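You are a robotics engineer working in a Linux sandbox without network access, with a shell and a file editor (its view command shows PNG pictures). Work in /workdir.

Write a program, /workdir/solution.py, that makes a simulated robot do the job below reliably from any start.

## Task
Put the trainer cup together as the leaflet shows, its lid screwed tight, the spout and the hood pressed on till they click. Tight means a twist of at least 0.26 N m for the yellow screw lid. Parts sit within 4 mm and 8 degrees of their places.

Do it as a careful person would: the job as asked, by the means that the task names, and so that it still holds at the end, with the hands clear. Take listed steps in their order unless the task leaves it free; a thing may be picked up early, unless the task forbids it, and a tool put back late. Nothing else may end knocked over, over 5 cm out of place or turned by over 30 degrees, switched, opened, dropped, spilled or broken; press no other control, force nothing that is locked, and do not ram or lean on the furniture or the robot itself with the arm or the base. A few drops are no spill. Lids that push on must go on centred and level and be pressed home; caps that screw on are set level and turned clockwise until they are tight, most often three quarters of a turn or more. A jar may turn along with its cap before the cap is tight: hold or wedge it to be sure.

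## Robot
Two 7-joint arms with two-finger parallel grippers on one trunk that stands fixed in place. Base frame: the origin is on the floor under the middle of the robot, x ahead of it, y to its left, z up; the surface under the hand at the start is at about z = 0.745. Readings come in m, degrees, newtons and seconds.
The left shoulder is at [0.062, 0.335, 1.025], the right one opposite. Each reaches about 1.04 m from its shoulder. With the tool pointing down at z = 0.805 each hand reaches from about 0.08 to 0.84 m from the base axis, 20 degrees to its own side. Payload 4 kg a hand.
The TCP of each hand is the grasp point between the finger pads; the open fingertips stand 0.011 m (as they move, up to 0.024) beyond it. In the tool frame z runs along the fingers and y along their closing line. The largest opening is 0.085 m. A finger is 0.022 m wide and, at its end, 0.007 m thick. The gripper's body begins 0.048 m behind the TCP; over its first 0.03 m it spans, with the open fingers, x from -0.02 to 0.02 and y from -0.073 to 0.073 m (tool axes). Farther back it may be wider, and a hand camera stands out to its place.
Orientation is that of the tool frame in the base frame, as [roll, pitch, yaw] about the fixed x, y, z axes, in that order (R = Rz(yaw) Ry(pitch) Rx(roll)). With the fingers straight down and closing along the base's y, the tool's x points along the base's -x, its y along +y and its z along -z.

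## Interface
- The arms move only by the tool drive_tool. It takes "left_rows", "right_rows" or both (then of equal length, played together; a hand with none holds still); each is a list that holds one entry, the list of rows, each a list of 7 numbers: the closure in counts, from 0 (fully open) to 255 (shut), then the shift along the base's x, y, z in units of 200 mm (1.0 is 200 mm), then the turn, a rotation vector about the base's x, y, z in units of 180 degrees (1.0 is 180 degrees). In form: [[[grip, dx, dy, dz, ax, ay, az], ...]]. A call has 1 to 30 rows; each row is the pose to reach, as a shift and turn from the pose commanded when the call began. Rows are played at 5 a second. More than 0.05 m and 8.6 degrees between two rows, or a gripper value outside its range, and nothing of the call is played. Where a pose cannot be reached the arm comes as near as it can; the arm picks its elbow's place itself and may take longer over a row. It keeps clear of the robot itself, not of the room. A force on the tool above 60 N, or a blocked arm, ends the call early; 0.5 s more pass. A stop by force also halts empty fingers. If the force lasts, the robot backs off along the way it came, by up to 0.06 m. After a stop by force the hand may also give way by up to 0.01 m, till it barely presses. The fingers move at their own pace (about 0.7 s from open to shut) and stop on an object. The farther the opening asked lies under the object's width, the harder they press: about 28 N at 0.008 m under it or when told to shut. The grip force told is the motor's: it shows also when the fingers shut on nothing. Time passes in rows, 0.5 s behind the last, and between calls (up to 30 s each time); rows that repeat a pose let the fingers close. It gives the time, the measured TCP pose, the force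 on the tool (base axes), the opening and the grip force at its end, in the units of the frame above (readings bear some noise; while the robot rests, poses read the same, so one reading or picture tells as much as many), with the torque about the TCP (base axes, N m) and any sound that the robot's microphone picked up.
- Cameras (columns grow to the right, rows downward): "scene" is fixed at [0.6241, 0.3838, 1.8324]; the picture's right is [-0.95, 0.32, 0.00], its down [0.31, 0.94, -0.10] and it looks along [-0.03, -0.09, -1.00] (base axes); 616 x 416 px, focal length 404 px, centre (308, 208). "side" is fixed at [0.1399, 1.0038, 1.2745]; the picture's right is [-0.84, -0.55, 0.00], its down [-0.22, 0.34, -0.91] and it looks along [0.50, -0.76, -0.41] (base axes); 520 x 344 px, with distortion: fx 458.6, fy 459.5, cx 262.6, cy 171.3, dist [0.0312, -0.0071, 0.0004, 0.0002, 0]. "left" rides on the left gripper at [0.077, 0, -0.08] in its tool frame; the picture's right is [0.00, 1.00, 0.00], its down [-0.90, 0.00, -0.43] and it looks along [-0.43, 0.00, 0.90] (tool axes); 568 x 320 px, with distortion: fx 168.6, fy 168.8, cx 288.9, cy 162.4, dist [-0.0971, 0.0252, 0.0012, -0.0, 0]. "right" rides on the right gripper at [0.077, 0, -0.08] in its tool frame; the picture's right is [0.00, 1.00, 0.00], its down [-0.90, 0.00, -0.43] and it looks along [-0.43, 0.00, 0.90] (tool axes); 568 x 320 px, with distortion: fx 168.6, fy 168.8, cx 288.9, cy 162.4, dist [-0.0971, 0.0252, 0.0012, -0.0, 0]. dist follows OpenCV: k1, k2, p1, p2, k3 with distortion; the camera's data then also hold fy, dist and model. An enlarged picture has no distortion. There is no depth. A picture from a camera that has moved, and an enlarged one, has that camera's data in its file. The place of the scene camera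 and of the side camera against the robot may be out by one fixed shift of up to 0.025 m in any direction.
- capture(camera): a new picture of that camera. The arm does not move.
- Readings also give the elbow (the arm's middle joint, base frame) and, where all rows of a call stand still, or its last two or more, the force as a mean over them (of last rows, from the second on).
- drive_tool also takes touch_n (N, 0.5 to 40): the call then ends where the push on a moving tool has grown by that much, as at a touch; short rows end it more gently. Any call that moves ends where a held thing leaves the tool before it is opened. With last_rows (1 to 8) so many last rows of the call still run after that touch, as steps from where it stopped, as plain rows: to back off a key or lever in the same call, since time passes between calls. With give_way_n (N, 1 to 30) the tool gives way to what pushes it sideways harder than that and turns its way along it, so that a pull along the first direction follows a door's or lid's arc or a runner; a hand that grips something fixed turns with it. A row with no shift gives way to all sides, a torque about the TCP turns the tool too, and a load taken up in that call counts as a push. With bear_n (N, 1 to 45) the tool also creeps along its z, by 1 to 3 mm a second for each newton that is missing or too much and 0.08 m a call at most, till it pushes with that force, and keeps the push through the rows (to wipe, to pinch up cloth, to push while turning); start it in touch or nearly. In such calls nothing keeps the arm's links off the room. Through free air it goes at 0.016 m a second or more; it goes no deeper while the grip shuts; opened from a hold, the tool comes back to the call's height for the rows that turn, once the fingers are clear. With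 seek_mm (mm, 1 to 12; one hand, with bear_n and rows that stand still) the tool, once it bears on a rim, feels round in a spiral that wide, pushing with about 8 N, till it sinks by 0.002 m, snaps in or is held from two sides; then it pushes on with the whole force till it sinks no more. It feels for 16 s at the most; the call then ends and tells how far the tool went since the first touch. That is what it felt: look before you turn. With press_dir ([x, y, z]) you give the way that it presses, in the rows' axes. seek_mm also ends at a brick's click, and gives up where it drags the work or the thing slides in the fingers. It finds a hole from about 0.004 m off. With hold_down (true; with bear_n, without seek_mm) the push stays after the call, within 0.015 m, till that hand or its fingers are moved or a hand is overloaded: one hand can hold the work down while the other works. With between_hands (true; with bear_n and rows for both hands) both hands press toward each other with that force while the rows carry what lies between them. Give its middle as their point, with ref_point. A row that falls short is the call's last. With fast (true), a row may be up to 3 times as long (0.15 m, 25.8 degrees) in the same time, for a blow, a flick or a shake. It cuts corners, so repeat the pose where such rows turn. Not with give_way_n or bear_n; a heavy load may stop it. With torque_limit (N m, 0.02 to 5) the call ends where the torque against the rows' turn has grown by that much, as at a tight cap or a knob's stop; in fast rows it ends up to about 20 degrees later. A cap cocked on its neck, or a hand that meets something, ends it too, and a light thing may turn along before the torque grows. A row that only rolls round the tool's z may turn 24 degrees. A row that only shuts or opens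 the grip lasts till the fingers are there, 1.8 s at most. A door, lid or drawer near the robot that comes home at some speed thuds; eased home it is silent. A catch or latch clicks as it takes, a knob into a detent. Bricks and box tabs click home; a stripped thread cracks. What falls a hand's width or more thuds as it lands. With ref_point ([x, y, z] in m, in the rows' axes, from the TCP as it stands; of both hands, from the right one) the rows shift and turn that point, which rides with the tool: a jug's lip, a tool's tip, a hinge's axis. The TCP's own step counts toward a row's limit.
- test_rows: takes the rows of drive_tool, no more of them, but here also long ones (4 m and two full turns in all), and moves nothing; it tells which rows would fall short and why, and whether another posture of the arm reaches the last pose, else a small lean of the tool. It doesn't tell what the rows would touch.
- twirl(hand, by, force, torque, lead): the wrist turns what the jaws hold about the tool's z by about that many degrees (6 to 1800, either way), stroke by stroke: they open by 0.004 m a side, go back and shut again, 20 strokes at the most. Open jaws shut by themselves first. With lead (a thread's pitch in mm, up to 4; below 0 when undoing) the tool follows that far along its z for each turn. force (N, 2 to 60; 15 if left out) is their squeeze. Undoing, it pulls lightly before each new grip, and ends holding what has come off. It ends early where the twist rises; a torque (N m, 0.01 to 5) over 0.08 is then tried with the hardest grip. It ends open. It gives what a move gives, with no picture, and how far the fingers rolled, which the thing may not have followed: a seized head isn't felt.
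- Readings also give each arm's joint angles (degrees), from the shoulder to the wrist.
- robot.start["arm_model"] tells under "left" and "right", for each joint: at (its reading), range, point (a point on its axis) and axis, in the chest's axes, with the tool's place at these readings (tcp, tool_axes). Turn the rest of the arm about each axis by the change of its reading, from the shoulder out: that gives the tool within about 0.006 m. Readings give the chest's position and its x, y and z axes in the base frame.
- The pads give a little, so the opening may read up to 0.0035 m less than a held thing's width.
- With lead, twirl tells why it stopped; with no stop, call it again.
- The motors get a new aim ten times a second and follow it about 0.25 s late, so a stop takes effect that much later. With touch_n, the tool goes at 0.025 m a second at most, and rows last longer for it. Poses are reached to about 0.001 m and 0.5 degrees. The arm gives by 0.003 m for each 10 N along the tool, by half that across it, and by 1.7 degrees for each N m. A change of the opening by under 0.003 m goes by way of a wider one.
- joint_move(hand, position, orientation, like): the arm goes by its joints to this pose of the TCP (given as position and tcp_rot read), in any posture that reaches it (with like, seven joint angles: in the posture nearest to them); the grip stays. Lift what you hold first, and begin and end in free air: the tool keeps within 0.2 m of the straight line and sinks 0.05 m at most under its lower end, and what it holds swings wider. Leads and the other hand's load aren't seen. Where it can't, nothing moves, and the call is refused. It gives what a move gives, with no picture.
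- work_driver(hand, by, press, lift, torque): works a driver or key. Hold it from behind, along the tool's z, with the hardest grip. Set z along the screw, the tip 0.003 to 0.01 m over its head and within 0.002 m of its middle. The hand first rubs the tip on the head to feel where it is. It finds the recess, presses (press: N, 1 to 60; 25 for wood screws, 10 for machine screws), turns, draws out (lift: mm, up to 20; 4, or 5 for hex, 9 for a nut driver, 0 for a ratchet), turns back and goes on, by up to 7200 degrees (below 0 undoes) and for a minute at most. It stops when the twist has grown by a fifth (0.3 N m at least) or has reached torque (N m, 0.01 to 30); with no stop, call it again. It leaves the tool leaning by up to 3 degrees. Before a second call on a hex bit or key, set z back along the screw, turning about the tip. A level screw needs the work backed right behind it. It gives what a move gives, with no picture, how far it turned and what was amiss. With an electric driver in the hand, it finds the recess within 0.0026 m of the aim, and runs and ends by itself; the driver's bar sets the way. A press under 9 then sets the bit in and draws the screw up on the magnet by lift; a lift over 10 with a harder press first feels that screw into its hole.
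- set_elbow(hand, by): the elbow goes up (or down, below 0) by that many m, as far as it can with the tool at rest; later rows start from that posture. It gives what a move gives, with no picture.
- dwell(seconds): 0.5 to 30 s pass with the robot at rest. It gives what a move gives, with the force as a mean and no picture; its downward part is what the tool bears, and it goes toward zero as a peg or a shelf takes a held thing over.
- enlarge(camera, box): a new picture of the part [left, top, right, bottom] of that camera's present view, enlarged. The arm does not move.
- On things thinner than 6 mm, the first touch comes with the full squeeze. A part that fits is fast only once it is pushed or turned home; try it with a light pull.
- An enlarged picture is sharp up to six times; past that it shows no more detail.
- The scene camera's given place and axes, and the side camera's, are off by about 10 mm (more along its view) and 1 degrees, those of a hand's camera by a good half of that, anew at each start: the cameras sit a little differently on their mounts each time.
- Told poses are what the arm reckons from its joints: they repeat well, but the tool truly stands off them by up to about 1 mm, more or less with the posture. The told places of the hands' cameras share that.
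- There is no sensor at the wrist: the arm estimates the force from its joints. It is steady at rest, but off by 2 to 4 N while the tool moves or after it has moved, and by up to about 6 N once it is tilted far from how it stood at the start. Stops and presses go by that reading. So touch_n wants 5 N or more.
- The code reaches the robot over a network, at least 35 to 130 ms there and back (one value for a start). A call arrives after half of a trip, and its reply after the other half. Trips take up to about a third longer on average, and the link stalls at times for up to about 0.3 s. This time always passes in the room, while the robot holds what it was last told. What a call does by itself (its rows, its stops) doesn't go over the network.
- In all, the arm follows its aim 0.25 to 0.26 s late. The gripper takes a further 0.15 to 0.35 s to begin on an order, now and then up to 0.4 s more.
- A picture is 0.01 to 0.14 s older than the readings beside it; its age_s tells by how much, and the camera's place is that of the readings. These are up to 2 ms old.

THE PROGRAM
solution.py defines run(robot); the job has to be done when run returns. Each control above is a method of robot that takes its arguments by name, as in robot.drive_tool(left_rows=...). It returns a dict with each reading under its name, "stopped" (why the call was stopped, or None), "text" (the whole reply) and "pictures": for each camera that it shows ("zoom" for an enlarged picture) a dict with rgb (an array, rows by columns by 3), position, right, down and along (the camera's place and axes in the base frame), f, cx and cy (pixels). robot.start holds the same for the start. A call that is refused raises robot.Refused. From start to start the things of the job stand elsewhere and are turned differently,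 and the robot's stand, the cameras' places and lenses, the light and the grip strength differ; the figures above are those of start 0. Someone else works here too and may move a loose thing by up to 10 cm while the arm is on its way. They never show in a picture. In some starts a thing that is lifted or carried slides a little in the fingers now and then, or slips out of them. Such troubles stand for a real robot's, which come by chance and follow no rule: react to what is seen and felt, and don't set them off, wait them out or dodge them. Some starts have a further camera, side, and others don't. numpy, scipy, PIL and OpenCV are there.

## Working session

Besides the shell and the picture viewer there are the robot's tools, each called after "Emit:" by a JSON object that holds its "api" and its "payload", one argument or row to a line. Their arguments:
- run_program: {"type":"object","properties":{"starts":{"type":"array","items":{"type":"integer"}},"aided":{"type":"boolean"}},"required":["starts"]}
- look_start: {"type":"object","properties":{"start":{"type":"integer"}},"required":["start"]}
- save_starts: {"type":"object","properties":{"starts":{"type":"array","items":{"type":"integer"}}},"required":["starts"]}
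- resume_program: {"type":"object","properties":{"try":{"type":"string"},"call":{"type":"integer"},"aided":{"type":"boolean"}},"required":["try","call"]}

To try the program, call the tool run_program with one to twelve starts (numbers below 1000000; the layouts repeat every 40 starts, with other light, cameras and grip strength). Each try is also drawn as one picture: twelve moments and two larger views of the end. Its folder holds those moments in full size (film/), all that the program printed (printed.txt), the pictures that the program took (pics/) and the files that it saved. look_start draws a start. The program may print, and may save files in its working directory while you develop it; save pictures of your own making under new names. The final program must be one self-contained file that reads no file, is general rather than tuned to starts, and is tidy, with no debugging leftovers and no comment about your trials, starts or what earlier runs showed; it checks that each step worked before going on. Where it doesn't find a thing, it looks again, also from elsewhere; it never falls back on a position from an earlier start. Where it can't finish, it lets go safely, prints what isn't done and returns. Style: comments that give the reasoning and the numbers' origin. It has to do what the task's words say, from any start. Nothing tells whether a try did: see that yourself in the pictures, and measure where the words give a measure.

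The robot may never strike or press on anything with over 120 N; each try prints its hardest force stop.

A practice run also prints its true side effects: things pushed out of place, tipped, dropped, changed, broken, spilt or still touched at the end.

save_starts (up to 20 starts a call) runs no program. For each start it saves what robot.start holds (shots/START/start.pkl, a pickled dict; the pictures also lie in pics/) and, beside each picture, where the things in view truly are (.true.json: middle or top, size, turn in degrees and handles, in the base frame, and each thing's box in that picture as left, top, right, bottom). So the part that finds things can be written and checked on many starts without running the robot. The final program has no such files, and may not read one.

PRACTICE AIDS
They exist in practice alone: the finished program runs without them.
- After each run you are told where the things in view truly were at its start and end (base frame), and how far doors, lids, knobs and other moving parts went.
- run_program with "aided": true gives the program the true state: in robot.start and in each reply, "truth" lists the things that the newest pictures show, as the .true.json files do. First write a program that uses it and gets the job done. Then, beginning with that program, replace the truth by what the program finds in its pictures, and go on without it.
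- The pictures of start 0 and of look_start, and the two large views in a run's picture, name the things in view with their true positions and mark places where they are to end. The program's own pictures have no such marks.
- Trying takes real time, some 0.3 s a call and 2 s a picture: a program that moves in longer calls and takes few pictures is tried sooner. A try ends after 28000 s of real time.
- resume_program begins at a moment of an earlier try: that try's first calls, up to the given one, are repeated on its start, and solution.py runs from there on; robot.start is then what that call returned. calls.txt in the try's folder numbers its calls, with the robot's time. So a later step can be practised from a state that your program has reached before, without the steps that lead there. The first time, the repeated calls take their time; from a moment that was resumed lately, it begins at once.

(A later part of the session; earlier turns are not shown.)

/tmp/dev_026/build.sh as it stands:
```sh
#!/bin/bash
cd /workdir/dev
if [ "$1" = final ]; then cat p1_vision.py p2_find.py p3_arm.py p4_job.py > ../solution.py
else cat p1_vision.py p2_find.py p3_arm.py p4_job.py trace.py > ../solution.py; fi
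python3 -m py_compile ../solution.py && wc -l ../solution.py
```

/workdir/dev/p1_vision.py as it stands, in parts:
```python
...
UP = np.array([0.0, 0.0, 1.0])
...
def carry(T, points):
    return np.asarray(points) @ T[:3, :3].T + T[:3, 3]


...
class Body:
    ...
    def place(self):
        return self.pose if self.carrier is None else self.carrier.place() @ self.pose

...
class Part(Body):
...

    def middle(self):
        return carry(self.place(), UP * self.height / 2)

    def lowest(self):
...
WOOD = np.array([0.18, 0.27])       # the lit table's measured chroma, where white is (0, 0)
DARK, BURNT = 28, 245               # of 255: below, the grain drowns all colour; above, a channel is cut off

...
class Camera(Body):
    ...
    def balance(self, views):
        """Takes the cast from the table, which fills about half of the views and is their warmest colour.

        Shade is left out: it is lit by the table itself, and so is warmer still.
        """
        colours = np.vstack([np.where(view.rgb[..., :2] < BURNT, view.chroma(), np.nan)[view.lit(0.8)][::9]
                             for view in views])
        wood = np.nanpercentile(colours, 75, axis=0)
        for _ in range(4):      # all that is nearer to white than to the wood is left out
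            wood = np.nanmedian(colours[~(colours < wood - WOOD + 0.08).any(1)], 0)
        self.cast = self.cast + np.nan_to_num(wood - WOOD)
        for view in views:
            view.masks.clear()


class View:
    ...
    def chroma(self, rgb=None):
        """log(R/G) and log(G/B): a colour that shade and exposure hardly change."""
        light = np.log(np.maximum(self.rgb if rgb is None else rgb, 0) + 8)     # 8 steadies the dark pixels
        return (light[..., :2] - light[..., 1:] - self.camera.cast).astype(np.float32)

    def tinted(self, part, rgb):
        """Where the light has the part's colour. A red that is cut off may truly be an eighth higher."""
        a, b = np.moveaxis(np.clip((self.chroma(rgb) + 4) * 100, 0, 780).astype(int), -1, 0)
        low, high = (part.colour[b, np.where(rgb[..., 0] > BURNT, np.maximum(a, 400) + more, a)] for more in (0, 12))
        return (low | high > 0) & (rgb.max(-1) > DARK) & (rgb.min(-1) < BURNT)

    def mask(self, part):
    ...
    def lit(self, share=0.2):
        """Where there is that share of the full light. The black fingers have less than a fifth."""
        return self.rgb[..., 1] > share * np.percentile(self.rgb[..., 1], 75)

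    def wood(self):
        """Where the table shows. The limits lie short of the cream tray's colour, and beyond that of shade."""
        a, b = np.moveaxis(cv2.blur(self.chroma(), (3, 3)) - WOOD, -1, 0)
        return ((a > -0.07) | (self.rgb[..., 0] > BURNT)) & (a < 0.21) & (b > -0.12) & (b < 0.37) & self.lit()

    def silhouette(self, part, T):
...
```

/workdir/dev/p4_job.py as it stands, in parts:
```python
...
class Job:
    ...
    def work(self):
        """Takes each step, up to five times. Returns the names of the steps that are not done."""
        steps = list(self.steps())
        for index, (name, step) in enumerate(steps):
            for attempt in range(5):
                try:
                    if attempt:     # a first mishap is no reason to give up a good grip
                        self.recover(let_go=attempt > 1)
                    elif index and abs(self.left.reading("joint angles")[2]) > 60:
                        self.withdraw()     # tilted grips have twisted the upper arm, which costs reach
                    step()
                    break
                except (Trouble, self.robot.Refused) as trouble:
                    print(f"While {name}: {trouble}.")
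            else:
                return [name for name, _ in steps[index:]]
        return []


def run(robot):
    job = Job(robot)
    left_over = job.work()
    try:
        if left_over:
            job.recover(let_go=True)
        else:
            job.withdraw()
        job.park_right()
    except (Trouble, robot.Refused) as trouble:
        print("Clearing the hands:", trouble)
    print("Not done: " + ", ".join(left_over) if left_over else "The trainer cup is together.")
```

```bash
cd /workdir && python3 - <<'EOF'
def sub(f,a,b):
    s=open(f).read(); assert s.count(a)==1,(f,a,s.count(a)); open(f,'w').write(s.replace(a,b))
p1,p2,p4='dev/p1_vision.py','dev/p2_find.py','dev/p4_job.py'
sub(p1,'''        """Where the light has the part's colour. A red that is cut off may truly be an eighth higher."""
        a, b = np.moveaxis(np.clip((self.chroma(rgb) + 4) * 100, 0, 780).astype(int), -1, 0)
        low, high = (part.colour[b, np.where(rgb[..., 0] > BURNT, np.maximum(a, 400) + more, a)] for more in (0, 12))
        return (low | high > 0) & (rgb.max(-1) > DARK) & (rgb.min(-1) < BURNT)
''','''        """Where the light has the part's colour. A burnt-out red is at least white's, and may be an eighth more."""
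        a, b = np.moveaxis(self.chroma(rgb), -1, 0)
        low, high = (np.where(rgb[..., 0] > BURNT, np.maximum(a, 0) + more, a) for more in (0, 0.12))
        return (part.has_colour(low, b) | part.has_colour(high, b)) & (rgb.max(-1) > DARK) & (rgb.min(-1) < BURNT)
''')
sub(p1,'''    def middle(self):
        return carry(self.place(), UP * self.height / 2)
''','''    def has_colour(self, a, b):
        across, down = np.clip((np.array([a, b]) + 4) * 100, 0, 799).astype(int)
        return self.colour[down, across] > 0

    def middle(self):
        return carry(self.place(), UP * self.height / 2)
''')
sub(p1,"above, a channel is cut off","above, a channel is burnt out")
sub(p1,'''        return ((a > -0.07) | (self.rgb[..., 0] > BURNT)) & (a < 0.21) & (b > -0.12) & (b < 0.37) & self.lit()
''','''        red = (a > -0.07) | (self.rgb[..., 0] > BURNT)      # a burnt-out red reads too low
        return red & (a < 0.21) & (b > -0.12) & (b < 0.37) & self.lit()
''')
sub(p1,"""        Shade is left out: it is lit by the table itself, and so is warmer still.
""","""        Burnt-out channels are left out. So is shade: it is lit by the table itself, and so is warmer still.
""")
sub(p4,"""                except (Trouble, self.robot.Refused) as trouble:
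                    print(f"While""","""                except Exception as trouble:    # whatever it was, the hands must not stay where they are
                    print(f"While""")
sub(p4,"""    except (Trouble, robot.Refused) as trouble:
        print("Clearing""","""    except Exception as trouble:
        print("Clearing""")
EOF
grep -n "self.robot" dev/p4_job.py; grep -n "AREA" -A1 dev/p2_find.py | head
```

```text
83:        self.robot, self.left, self.right = robot, Arm(robot, "left"), Arm(robot, "right")
4:AREA = (0.1, -0.35), (0.95, 0.9)     # the corners of all the table that the left arm can reach
5-# The lean at which each part lies on its side, from its shape.
--
42:        if (spot[:2] < AREA[0]).any() or (spot[:2] > AREA[1]).any():
43-            continue
--
59:    grid = level_grid(*AREA, 1.5 * MM, TABLE + TRAY + STRAW.height)
60-    dots, seen = [], []
--
80:    grid = level_grid(*AREA, 2 * MM, TABLE + 9 * MM)
```

```bash
cd /workdir && cat dev/build.sh && wc -l dev/p*.py && cat dev/p1_vision.py
```

```text
#!/bin/bash
# build.sh | build.sh final | build.sh drop "PARTS expr" NEAR SEED
cd /workdir/dev
if [ "$1" = final ]; then cat p1_vision.py p2_find.py p3_arm.py p4_job.py > ../solution.py
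else cat p1_vision.py p2_find.py p3_arm.py p4_job.py trace.py > ../solution.py; fi
if [ "$1" = drop ]; then sed -e "s/@PARTS@/$2/" -e "s/@NEAR@/$3/" -e "s/@SEED@/$4/" drop.py >> ../solution.py; fi
python3 -m py_compile ../solution.py && wc -l ../solution.py
  478 dev/p1_vision.py
  137 dev/p2_find.py
  299 dev/p3_arm.py
  874 dev/p4_job.py
 1788 total
"""Puts the trainer cup together as its leaflet shows.

The left hand stands the cup on a free patch of the table and brings it the handle ring, the
basket, the straw, the seal, the lid, the spout and the hood. The right hand's camera watches
from the side, and the right hand holds the cup while the lid is screwed on. All places come
from laying the parts' known outlines on the hand cameras' pictures.

Lengths are in m unless they are marked as mm, and angles in degrees. A "share" is how much of
an outline lies on edges in a picture: most of it in a true fit, and under half by chance.
"""
from itertools import product

import cv2
import numpy as np
from scipy.spatial import ConvexHull
from scipy.spatial.transform import Rotation

MM = 0.001
TABLE = 0.745                       # height of the table top, from the robot's description
TRAY, RIM = 4 * MM, 12 * MM         # a tray's floor and rim, as measured above the table
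UP = np.array([0.0, 0.0, 1.0])


class Trouble(Exception):
    """A step that did not work."""


# ---------------------------------------------------------------- poses (4 x 4 matrices)

def pose(position=(0, 0, 0), axes=np.eye(3)):
    T = np.eye(4)
    T[:3, :3], T[:3, 3] = axes, position
    return T


def turn(vector):
    """Rotation matrix of a rotation vector in degrees."""
    return cv2.Rodrigues(np.radians(np.asarray(vector, float)))[0]


def turn_vector(axes):
    return Rotation.from_matrix(axes).as_rotvec(degrees=True)


def moved(T, shift=(0, 0, 0), vector=(0, 0, 0), about=None):
    """T turned about a point (its origin, if none is given) and shifted, in the outer axes."""
    R, about = turn(vector), T[:3, 3] if about is None else about
    return pose(about + R @ (T[:3, 3] - about) + shift, R @ T[:3, :3])


def carry(T, points):
    return np.asarray(points) @ T[:3, :3].T + T[:3, 3]


def inverse(T):
    return pose(-T[:3, :3].T @ T[:3, 3], T[:3, :3].T)


def distance(a, b):
    """Between two places, as seen from above."""
    return float(np.hypot(a[0] - b[0], a[1] - b[1]))


def heading(vector):
    return np.degrees(np.arctan2(vector[1], vector[0]))


def wrap(angle, period=360):
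    return (angle + period / 2) % period - period / 2


def lean(T):
    """Degrees between a thing's axis and the vertical."""
    return np.degrees(np.arccos(np.clip(T[2, 2], -1, 1)))


def righting(T):
    """The rotation vector that stands a thing's axis upright by the shortest way."""
    axis = np.cross(T[:3, 2], UP)
    return axis / max(np.linalg.norm(axis), 1e-9) * lean(T)


def tool_axes(bearing, tilt=0.0):
    """Fingers down with the camera toward `bearing`, then swung out that way by `tilt`."""
    return turn([0, 0, bearing]) @ turn([0, -tilt, 0]) @ np.diag([1.0, -1.0, -1.0])


class Body:
    """Anything with a pose, in the base frame or in that of the body that carries it."""

    def __init__(self):
        self.pose, self.carrier, self.pivot = np.eye(4), None, np.zeros(3)

    def place(self):
        return self.pose if self.carrier is None else self.carrier.place() @ self.pose

    def position(self):
        return self.place()[:3, 3]

    def put(self, T, carrier=None):
        self.pose, self.carrier = T if carrier is None else inverse(carrier.place()) @ T, carrier


# ---------------------------------------------------------------- the parts

def circles(*profile):
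    """Points on coaxial circles, each given as (radius, height) in mm."""
    a = np.linspace(0, 2 * np.pi, 60, endpoint=False)
    return np.vstack([np.c_[r * np.cos(a), r * np.sin(a), np.full_like(a, z)] for r, z in profile]) * MM


def faces(points):
    """The planes (outward normal, offset) round a convex piece."""
    return np.unique(ConvexHull(points).equations.round(5), axis=0)


def handles(*outline):
    """One stretch of both handles: an (x, z) outline in mm, 16 mm wide."""
    return [np.array([(side * x, y, z) for x, z in outline for y in (-8, 8)]) * MM for side in (1, -1)]


class Part(Body):
    """A part as convex pieces about its z axis, with its foot at z = 0.

    colour  a polygon round its colour (see View.chroma), or None if it has none
    grip    its width where it is held, and how high above its foot the fingertips end (mm)
    seat    the height of its foot above the table once it is in its place (mm)
    bore    the two ends of a hole, as far as one can see into it
    share   the least share that shows it to be there, seen from above
    """

    def __init__(self, name, colour, pieces, grip, seat, bore=(), share=0.5):
        super().__init__()
        self.name, self.pieces, self.bore, self.seat, self.share = name, pieces, list(bore), seat * MM, share
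        self.width, self.tips = np.array(grip) * MM
        self.points, self.faces = np.vstack(pieces), [faces(piece) for piece in pieces]
        self.height = self.points[:, 2].max()
        self.radius = np.hypot(*self.points[:, :2].T).max()
        self.size = np.hypot(self.radius, self.height / 2)      # of the ball round its middle
        self.pivot = UP * (self.tips + 4 * MM)
        self.known, self.lost = False, False    # it has been seen; it has gone from where it was
        self.colour = None
        if colour:      # as a table over chromas from -4 to 4, in steps of 0.01
            self.colour = cv2.fillPoly(np.zeros((800, 800), np.uint8), [np.int32(np.add(colour, 4) * 100)], 1)

    def has_colour(self, a, b):
        across, down = np.clip((np.array([a, b]) + 4) * 100, 0, 799).astype(int)
        return self.colour[down, across] > 0

    def middle(self):
        return carry(self.place(), UP * self.height / 2)

    def lowest(self):
        return carry(self.place(), self.points)[:, 2].min()

    def fallen(self):
        return lean(self.place()) > 25      # more than a tray's rim can tip it


# The shapes are measured on enlarged side pictures of the parts. The seats follow from them: the
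# ring lies on the cup's shoulder, the basket's flange on its neck, the straw's collar on the
# basket's floor, the seal on the flange, the lid on the seal, the spout and the hood on the lid.
# Each colour spans the part from its pale sheen to its deep shade, and stops short of the wood's.
# The grips keep the fingertips above whatever the part sinks into. From above, the cup's glossy
# side mirrors the room, so that half of its outline may have no colour.
CUP = Part("cup", [(-.16, -.06), (-2.5, -.25), (-2.5, -1.5), (-.16, -1.5)],
           [circles((28.2, 0), (29, 1), (29, 84), (28, 85)), circles((24, 85), (24, 108))],
           (48.5, 91), 0, share=0.35)
RING = Part("handle ring", [(.32, .13), (.38, .4), (.45, .75), (.47, 3), (1.3, 3), (1.3, .8), (.8, .25)],
            [circles((30, 48.5), (30, 56.3)),
             *handles((29, 48.6), (29, 56), (48.4, 56), (44, 48.6)),
             *handles((48.4, 56), (44, 48.6), (52.5, 40.5), (60, 44.4)),
             *handles((52.5, 40.5), (60, 44.4), (60, 8.5), (52.5, 9.5)),
             *handles((60, 8.5), (52.5, 9.5), (46, 4.6), (46, 0), (54, 0))],
            (60, 46), 36.3, [circles((25.2, 48.5)), circles((25.2, 56.3))])
BASKET = Part("fruit basket", [(-.06, .25), (-.7, .4), (-1.8, 1), (-1.8, 3), (-.06, 3)],
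              [circles((17.5, 0), (19, 1.5), (19, 54.3)), circles((24, 54.3), (24, 62.3), (23.3, 63))],
              (48, 54), 53.7)
STRAW = Part("straw", None, [circles((4.2, 0), (5.6, 2), (5.6, 122), (3.6, 129)), circles((12, 51), (12, 55))],
             (11.2, 113), 7.5, [circles((3.6, 129))] * 2)
SEAL = Part("seal ring", [(.2, .03), (.24, -.17), (1.3, -.85), (2.3, -.85), (2.3, .8), (1.2, .55), (.8, .2), (.5, .1)],
            [circles((15.3, 0), (16.3, 1), (16.3, 5.8)), circles((23.8, 5.8), (23.8, 12))],
            (48, 6.2), 111, [circles((13, 0)), circles((13, 12))])
LID = Part("screw lid", [(-.02, .5), (.15, .5), (.24, .95), (.29, 1.35), (.38, 1.6), (.38, 3.5), (-.02, 3.5)],
           [circles((29.3, 0), (29.3, 31.3), (28.6, 32)), circles((23.7, 32), (23.7, 38)),
            circles((10.4, 38), (10.4, 44))],
           (58.6, 15), 95)
SPOUT = Part("spout", [(-.3, -.04), (-3, -.15), (-3, .9), (-1.2, .7), (-.7, .38), (-.3, .15)],
             [circles((14.35, 0), (14.35, 14), (5.6, 19)), circles((5.6, 19), (5.3, 36))],
             (11, 20.5), 127)
HOOD = Part("hood", [(0, -.15), (.3, -.16), (.5, -.25), (1.4, -.75), (1.4, -1.8), (0, -1.8)],
            [circles((27, 0), (27, 31), (24.5, 39), (17, 44.5), (1, 46))],
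            (54, 15), 127)
PARTS = [CUP, RING, BASKET, STRAW, SEAL, LID, SPOUT, HOOD]      # in the leaflet's order
SHEEN = 8 * MM                      # how wide the pale margin of a glossy part can be
WOOD = np.array([0.18, 0.27])       # the lit table's measured chroma, where white is (0, 0)
DARK, BURNT = 28, 245               # of 255: below, the grain drowns all colour; above, a channel is burnt out


# ---------------------------------------------------------------- pictures

def sample(image, uv):
    uv = np.asarray(uv, np.float32)
    return cv2.remap(image, uv[..., 0], uv[..., 1], cv2.INTER_LINEAR, borderMode=cv2.BORDER_REPLICATE)


def grown(mask, pixels):
    disc = cv2.getStructuringElement(cv2.MORPH_ELLIPSE, (2 * pixels + 1,) * 2)
    return cv2.dilate(np.uint8(mask), disc) > 0


def hull(uv):
    """Indices of the convex hull's corners, its sides and their outward normals."""
    corners = cv2.convexHull(uv.astype(np.float32), returnPoints=False)[:, 0]
    sides = np.roll(uv[corners], -1, 0) - uv[corners]
    normals = sides[:, ::-1] * (1, -1) / np.maximum(np.hypot(*sides.T), 1e-9)[:, None]
    return corners, sides, normals


def outside_by(uv, region):
    """Pixels by which points lie outside the convex hull of `region`; below 0 inside it."""
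    corners, _, normals = hull(region)
    return (uv @ normals.T - (region[corners] * normals).sum(1)).max(1)


def hidden(points, eye, planes):
    """Whether the sight line to each point comes within 1 mm of the convex piece in those planes."""
    near, far = (np.dot(ends, planes[:, :3].T) + planes[:, 3] - MM for ends in (eye, points))
    crossing = near / np.where(near == far, 1e-9, near - far)
    return np.where(near >= far, crossing, 0).max(1) < np.where(near < far, crossing, 1).min(1, initial=1)


def level_grid(low, high, step, height):
    """Points of a level plane, x along the rows and y down the columns."""
    x, y = np.meshgrid(np.arange(low[0], high[0], step), np.arange(low[1], high[1], step))
    return np.dstack([x, y, np.full_like(x, height)])


def camera_pose(picture):
    axes = np.column_stack([picture[key] for key in ("right", "down", "along")])
    return pose(picture["position"], Rotation.from_matrix(axes).as_matrix())


class Camera(Body):
    """A hand camera's errors: its true pose in the frame of the told one, and its colour cast."""

    def __init__(self):
        super().__init__()
        self.cast = np.zeros(2)

    def balance(self, views):
        """Takes the cast from the table, which fills about half of the views and is their warmest colour.

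        Burnt-out channels are left out. So is shade: it is lit by the table itself, and so is warmer still.
        """
        colours = np.vstack([np.where(view.rgb[..., :2] < BURNT, view.chroma(), np.nan)[view.lit(0.8)][::9]
                             for view in views])
        wood = np.nanpercentile(colours, 75, axis=0)
        for _ in range(4):      # all that is nearer to white than to the wood is left out
            wood = np.nanmedian(colours[~(colours < wood - WOOD + 0.08).any(1)], 0)
        self.cast = self.cast + np.nan_to_num(wood - WOOD)
        for view in views:
            view.masks.clear()


class View:
    """One enlarged, and so undistorted, picture. `fingers` are blocks that may hide things."""

    def __init__(self, picture, camera, fingers):
        self.camera, self.told = camera, camera_pose(picture)
        self.fingers = [faces(block) for block in fingers]
        self.f, self.centre = picture["f"], np.array([picture["cx"], picture["cy"]]) - 0.5
        self.rgb = cv2.GaussianBlur(picture["rgb"].astype(np.float32), (0, 0), 0.9)
        self.size = np.array(self.rgb.shape[1::-1])
        self.masks = {}

    def local(self, points):
        return carry(inverse(self.told @ self.camera.pose), points)

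    def project(self, points):
        local = self.local(points)
        return local[..., :2] / np.maximum(local[..., 2:], 0.01) * self.f + self.centre

    def point_at(self, uv, height):
        """Where a pixel's ray meets the level plane at that height."""
        place = self.told @ self.camera.pose
        ray = place[:3, :3] @ np.append((np.asarray(uv) - self.centre) / self.f, 1)
        return place[:3, 3] + ray * (height - place[2, 3]) / min(ray[2], -1e-3)

    def shows(self, uv, border=0):
        return ((uv >= border) & (uv <= self.size - 1 - border)).all(-1)

    def at(self, image, points):
        """An image's values at a grid of points in the room; 0 beyond the picture."""
        uv = self.project(points)
        return sample(np.float32(image), uv) * self.shows(uv)

    def chroma(self, rgb=None):
        """log(R/G) and log(G/B): a colour that shade and exposure hardly change."""
        light = np.log(np.maximum(self.rgb if rgb is None else rgb, 0) + 8)     # 8 steadies the dark pixels
        return (light[..., :2] - light[..., 1:] - self.camera.cast).astype(np.float32)

    def tinted(self, part, rgb):
        """Where the light has the part's colour. A burnt-out red is at least white's, and may be an eighth more."""
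        a, b = np.moveaxis(self.chroma(rgb), -1, 0)
        low, high = (np.where(rgb[..., 0] > BURNT, np.maximum(a, 0) + more, a) for more in (0, 0.12))
        return (part.has_colour(low, b) | part.has_colour(high, b)) & (rgb.max(-1) > DARK) & (rgb.min(-1) < BURNT)

    def mask(self, part):
        if part not in self.masks:
            self.masks[part] = np.float32(self.tinted(part, self.rgb))
        return self.masks[part]

    def lit(self, share=0.2):
        """Where there is that share of the full light. The black fingers have less than a fifth."""
        return self.rgb[..., 1] > share * np.percentile(self.rgb[..., 1], 75)

    def wood(self):
        """Where the table shows. The limits lie short of the cream tray's colour, and beyond that of shade."""
        a, b = np.moveaxis(cv2.blur(self.chroma(), (3, 3)) - WOOD, -1, 0)
        red = (a > -0.07) | (self.rgb[..., 0] > BURNT)      # a burnt-out red reads too low
        return red & (a < 0.21) & (b > -0.12) & (b < 0.37) & self.lit()

    def silhouette(self, part, T):
        """The pixels that a part in that pose covers."""
        def filled(points):
            uv = np.int32(np.clip(self.project(carry(T, points)), -2e4, 2e4) * 8)
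            return cv2.fillConvexPoly(np.zeros(self.size[::-1], np.uint8), cv2.convexHull(uv), 1, shift=3) > 0
        first, *others = [filled(piece) for piece in part.pieces]
        solid = np.any([first, *others], 0)
        if part.bore:
            solid &= ~(filled(part.bore[0]) & filled(part.bore[1]))
        return solid | np.any(others, 0) if part is RING else solid

    def outline(self, part):
        """Points of the part's visible outline (in its own frame), their pixels and outward normals."""
        T = part.place()
        flat = [self.project(carry(T, piece)) for piece in part.pieces + part.bore]
        solid, bore = flat[:len(part.pieces)], flat[len(part.pieces):]
        found = []
        for i, (piece, uv) in enumerate(zip(part.pieces + part.bore, flat)):
            corners, sides, normals = hull(uv)
            ends = np.cumsum(np.hypot(*sides.T))
            along = np.linspace(0, ends[-1], int(np.clip(ends[-1] / 4, 12, 150)), endpoint=False)
            k = np.searchsorted(ends, along, "right")
            share = (1 - (ends[k] - along) / np.hypot(*sides[k].T))[:, None]
            points = piece[corners[k]] * (1 - share) + piece[np.roll(corners, -1)[k]] * share
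            pixels, normals = self.project(carry(T, points)), normals[k]
            keep = self.shows(pixels, 3)
            if i < len(solid):
                covers = solid[:i] + solid[i + 1:]
            else:
                normals, covers = -normals, solid[1:] if part is RING else []
                keep &= outside_by(pixels, bore[len(flat) - 1 - i]) < 0.1
            for region in covers:
                keep &= outside_by(pixels + normals, region) > 0.3
            found.append((points[keep], pixels[keep], normals[keep]))
        points, pixels, normals = (np.vstack(column) for column in zip(*found))
        sight = carry(T, points), (self.told @ self.camera.pose)[:3, 3]
        keep = ~np.any([hidden(*sight, planes) for planes in self.fingers], 0)
        for other in PARTS:
            if other.known and other is not part and self.overlap(part, other):
                local = [carry(inverse(other.place()), ends) for ends in sight]
                keep &= ~np.any([hidden(*local, planes) for planes in other.faces], 0)
        return points[keep], pixels[keep], normals[keep]

    def overlap(self, *parts):
        """Whether the balls round two parts overlap in the picture."""
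        a, b = (self.project(part.middle()) for part in parts)
        return distance(a, b) < 1.5 * sum(part.size / self.pixel(part) for part in parts)

    def pixel(self, part):
        """The size of a pixel at the part's distance."""
        return max(self.local(part.middle())[2], 0.03) / self.f

    def edges(self, part, pixels, normals, reach):
        """How far along each normal the part's true edge lies, and whether there is one.

        The colour picks the right edge; the steepest change of light then places it, which
        blur and the colour limits do not bias. Glossy plastic pales toward its outline, so the
        colour may end a little before the edge. The cup and the hood let light through, so
        their colour may show only once some share of the background is taken away.
        """
        if not len(pixels):
            return np.zeros(0), np.zeros(0, bool)
        fade = int(SHEEN / self.pixel(part)) + 1
        steps = np.arange(-reach - 3 - fade, reach + 4)
        at = pixels[:, None] + normals[:, None] * steps[:, None]
        light = sample(self.rgb, at[:, fade:])
        slope = np.linalg.norm(light[:, 2:] - light[:, :-2], axis=-1)
        score = slope[:, 2:-2] / (1 + (steps[fade + 3:-3] / reach) ** 2)
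        score = score * (slope[:, 2:-2] >= np.maximum(slope[:, 1:-3], slope[:, 3:-1]))
        if part.colour is not None:
            own = sample(self.mask(part), at)
            lately = np.maximum.accumulate(own + steps / fade, 1) - steps / fade
            through = np.any([self.tinted(part, light[:, :-6] - share * light[:, 6:]) for share in (0, .2, .4, .6)], 0)
            score = score * np.clip(np.maximum(through, lately[:, fade + 1:-5]) - own[:, fade + 6:], 0, 1)
        best = score.argmax(1)
        rows = np.arange(len(best))
        before, peak, after = (slope[rows, best + k] for k in (1, 2, 3))
        fraction = 0.5 * (after - before) / np.maximum(2 * peak - before - after, 1e-3)
        # Above the pictures' grain; with no colour to go by, above the wood's grain too.
        faint = 3 if part.colour is not None else 3 + 0.06 * light.mean((1, 2))
        return best - reach + np.clip(fraction, -1, 1), score[rows, best] > faint


def spread(shift=0.0, turns=0.0):
    """How far a pose may be off: along (mm) and about (degrees) its carrier's three axes."""
    return np.r_[np.broadcast_to(shift, 3) * MM, np.broadcast_to(turns, 3)]


def fit(sightings, unknown, reaches=(8, 4, 2, 1)):
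    """Moves the bodies in `unknown` (body: spread) till the outlines lie on the pictures' edges.

    A sighting is a view and a part. Edges are sought within each of `reaches` (mm) in turn.
    Returns, for each sighting, the share of its outline that fits.
    """
    starts = {body: body.pose for body in unknown}
    scales = np.concatenate(list(unknown.values()))
    free = np.flatnonzero(scales)

    def apply(x):
        change = np.zeros(len(scales))
        change[free] = x * scales[free]
        for (body, start), step in zip(starts.items(), change.reshape(-1, 6)):
            body.pose = moved(start, step[:3], step[3:], carry(start, body.pivot))

    def misses(x):
        apply(x)
        return [((view.project(carry(part.place(), points)) * normals).sum(1) - goal) / sigma
                for (view, part), (points, normals, goal, sigma) in zip(sightings, matches)]

    x = np.zeros(len(free))
    for reach in reaches:
        matches, counts, worth, scale = [], [], [], []
        for view, part in sightings:
            pixel = view.pixel(part)
            points, pixels, normals = view.outline(part)
            offset, seen = view.edges(part, pixels, normals, int(max(3, reach * MM / pixel)))
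            sigma = np.hypot(0.5, 0.15 * MM / pixel)    # an edge is good to half a pixel, a shape to 0.15 mm
            matches.append((points[seen], normals[seen], ((pixels * normals).sum(1) + offset)[seen], sigma))
            counts.append(len(points))
            worth += [30 / max(len(points), 30)] * seen.sum()   # neighbours err alike: 30 count at most
            scale += [max(1.5, 0.25 * reach * MM / pixel / sigma)] * seen.sum()
        miss = np.concatenate(misses(x))
        J = np.column_stack([np.concatenate(misses(x + step)) - miss for step in np.eye(len(x)) * 1e-3]) / 1e-3
        step = np.zeros(len(x))
        for loosen in (4, 3, 2, 1.5, 1, 1):             # stray edges lose their say bit by bit
            weight = np.array(worth) / (1 + ((miss + J @ step) / (np.array(scale) * loosen)) ** 2) ** 2
            step = -np.linalg.solve(J.T @ (J * weight[:, None]) + np.eye(len(x)), J.T @ (weight * miss) + x)
        x = x + step
        apply(x)
    return [np.sum(np.abs(miss) < 2.5) / max(count, 15) for miss, count in zip(misses(x), counts)]


# Ways a part may have slid in the fingers: along the tool's x and z (mm), and round its y (degrees).
SLIDES = sorted(((x, z, swing) for x in (0, 6, -6) for z in (0, 7, -7, 14) for swing in (0, 5, -5, 11, -11)
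                 if not (x and z)), key=np.linalg.norm)


def refit(sightings, unknown, part):
    """Fits from the believed poses and then, till the first three sightings agree, from slid ones.

    Returns their shares in the best fit.
    """
    before, best = {body: body.pose for body in unknown}, (-1, None, None)
    for (x, z, swing), reaches in [((0, 0, 0), (4, 2, 1))] + [(slide, (10, 6, 3, 1.5, 1)) for slide in SLIDES]:
        for body, T in before.items():
            body.pose = T
        part.pose = moved(part.pose, (x * MM, 0, z * MM), (0, swing, 0), carry(part.pose, part.pivot))
        shares = fit(sightings, unknown, reaches)[:3]
        if sum(shares) > best[0] + 0.1:         # a rival must be clearly better
            best = sum(shares), shares, {body: body.pose for body in unknown}
        if best[0] > 2.1 and min(best[1]) > 0.48:       # 0.7 each on average, and none at chance
            break
    for body, T in best[2].items():
        body.pose = T
    return best[1]
```

```bash
cd /workdir && cat dev/p2_find.py
```

```text
# ---------------------------------------------------------------- finding loose parts

AREA = (0.1, -0.35), (0.95, 0.9)     # the corners of all the table that the left arm can reach
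# The lean at which each part lies on its side, from its shape.
LYING = {CUP: 90, RING: 66, BASKET: 85, STRAW: 95, SEAL: 90, LID: 90, SPOUT: 111, HOOD: 90}


def table_spread(part):
    """A loose part stands on the table or a tray; the seal and the ring may lean on a tray's rim."""
    tilt = {SEAL: 8, RING: 2}.get(part, 0.2)
    return spread((15, 15, 3), (tilt, tilt, 15 if part is RING else 0))


def ground(part, *heights):
    """Brings a loose part's lowest point to a height above the table, or to between two."""
    lowest = part.lowest() - TABLE
    part.pose = moved(part.pose, UP * (np.clip(lowest, min(heights), max(heights)) - lowest))


def resting(part, spot, tilt, yaw):
    """The pose of a part that lies with its middle over a spot."""
    axes = turn(UP * yaw) @ turn([tilt, 0, 0])
    foot = np.append(spot[:2] - axes[:2, 2] * part.height / 2, TABLE + TRAY / 2 - (part.points @ axes[2]).min())
    return pose(foot, axes)


def candidates(view, part, tilt):
    """Poses with that lean that best explain the patches of the part's colour.

    The limits on size and overlap are wide, as a part may be half hidden; `locate` sorts them out.
    """
    mask = view.mask(part) > 0
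    gap = 2 + int(view.f * 0.05) * (part is RING)       # the ring's thin band may not show
    count, labels = cv2.connectedComponents(np.uint8(grown(mask, gap)))
    labels *= mask
    yaws = range(0, 360, 12) if tilt % 180 else range(0, 180, 12) if part is RING else [0]
    found = []
    for label in np.flatnonzero(np.bincount(labels.ravel(), minlength=count)[1:] > 25) + 1:
        patch, overlaps = labels == label, []
        spot = view.point_at(np.argwhere(patch).mean(0)[::-1], TABLE + part.height / 2)
        if (spot[:2] < AREA[0]).any() or (spot[:2] > AREA[1]).any():
            continue
        for yaw in yaws:
            T = resting(part, spot, tilt, yaw)
            for _ in range(3):
                shape = view.silhouette(part, T)
                if not 0.3 < patch.sum() / max(shape.sum(), 1) < 2:
                    break
                T = moved(T, spot - view.point_at(np.argwhere(shape).mean(0)[::-1], spot[2]))
            else:
                overlaps.append(((shape & patch).sum() / (shape | patch).sum(), yaw, T))
        found += sorted(overlaps)[-3 if tilt % 180 else -1:]
    return [T for overlap, _, T in sorted(found, key=lambda choice: -choice[0])[:3] if overlap > 0.35]


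def standing_straws(views):
    """The straw has no colour, but all views see its bore at one place: a dark dot in a light ring."""
    grid = level_grid(*AREA, 1.5 * MM, TABLE + TRAY + STRAW.height)
    dots, seen = [], []
    for view in views:
        light = np.log(view.rgb.min(-1) + 8)
        ring = np.min([view.at(light, grid + step) for step in circles((4.8, 0))[::8]], 0)     # on the tube's wall
        dots.append(cv2.dilate(np.clip(ring - view.at(light, grid), 0, 0.5), np.ones((5, 5))))
        seen.append(view.shows(view.project(grid), 8))
    score = (np.sqrt(dots) * seen).sum(0) / np.maximum(np.sum(seen, 0), min(2, len(views)))
    score, found = cv2.blur(score, (5, 5)), []
    for part in PARTS:
        if part.known and part is not STRAW:        # the hole in the lid or the spout looks the same
            score[np.linalg.norm((grid - part.middle())[..., :2], axis=-1) < part.width / 2 + 0.01] = 0
    for _ in range(12):     # the leaflet's print has many such dots
        row, column = np.unravel_index(score.argmax(), score.shape)
        found.append(pose([*grid[row, column, :2], TABLE + TRAY]))
        cv2.circle(score, (int(column), int(row)), 8, 0, -1)
    return found


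def lying_straws(view):
    """On its side the straw is a bar 11 mm wide, with more blue in it than the wood or tray beside it."""
    grid = level_grid(*AREA, 2 * MM, TABLE + 9 * MM)
    unseen = 9                      # above any log of a pixel's value
    blue = np.float32(np.where(view.shows(view.project(grid)), view.at(np.log(view.rgb[..., 2] + 8), grid), unseen))
    bars, offsets = [], np.mgrid[-30:31, -30:31][::-1].T.swapaxes(0, 1) * 2
    for yaw in range(0, 180, 5):
        across, along = np.moveaxis(offsets @ turn(UP * yaw)[:2, :2], -1, 0)
        strips = [np.float32((np.abs(along) < 55) & (np.abs(across - aside) < 3)) for aside in (0, 10, -10)]
        middle, *sides = [cv2.filter2D(blue, -1, strip / strip.sum()) for strip in strips]
        bars.append(middle - np.maximum(*sides) - (cv2.dilate(blue, np.ones((15, 15))) == unseen))
    score, yaws, found = np.max(bars, 0), 5 * np.argmax(bars, 0), []
    for _ in range(3):
        row, column = np.unravel_index(score.argmax(), score.shape)
        found += [resting(STRAW, grid[row, column], LYING[STRAW], yaws[row, column] + end) for end in (0, 180)]
        cv2.circle(score, (int(column), int(row)), 20, -9, -1)
    return found


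def in_sight(views, part):
    """The sightings with enough of the part's outline in them to judge by."""
    return [(view, part) for view in views
            if view.shows(view.project(part.middle()), 5) and len(view.outline(part)[0]) >= 15]


def guesses(part, views, any_way=False):
    """Rough poses of a part on the table: upright, or any way up that it can rest."""
    if part is STRAW:
        return standing_straws(views) + [T for view in views if any_way for T in lying_straws(view)]
    tilts = (0, LYING[part], 180)[:2 if part is SPOUT else 3] if any_way else (0,)      # no spout stands on its tip
    return [T for view in views for tilt in tilts for T in candidates(view, part, tilt)]


def locate(part, views, poses, any_way=False, carrier=None):
    """Gives a part the one of these poses that fits the views best. Returns its share, or 0.

    The leaflet's drawings have the parts' colours too, but neither their outlines nor, taken
    to stand on the table, the same place in different views.
    """
    limits = spread((15, 15, 5), (10, 10, 15)) if any_way else table_spread(part)
    reaches = (12, 8, 4, 2, 1) if any_way else (4, 2, 1) if part is STRAW else (8, 4, 2)
    best = (0, part.pose, part.carrier)
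    for T in poses:
        part.put(T, carrier)
        sightings = in_sight(views, part)
        if sightings:
            shares = fit(sightings, {part: limits}, reaches)
            # Chance edges fit up to half of the straw's outline, so it needs several good views.
            enough = len(shares) >= 3 and np.mean(shares) > 0.54 if part is STRAW else max(shares) > 0.5
            fitted = part.lowest()
            if carrier is None:
                ground(part, 0, RIM if part is STRAW and part.fallen() else TRAY)
            # Upside down a part has much the same outline, but at another height: 0.02 off for each mm.
            doubt = 20 * max(abs(part.lowest() - fitted) - 2 * MM, 0) + 0.03 * part.fallen()
            share = np.mean(shares) - doubt * any_way
            if enough and share > best[0]:
                best = (share, part.pose, carrier)
    share, part.pose, part.carrier = best
    part.known = part.known or bool(share)
    return share
```

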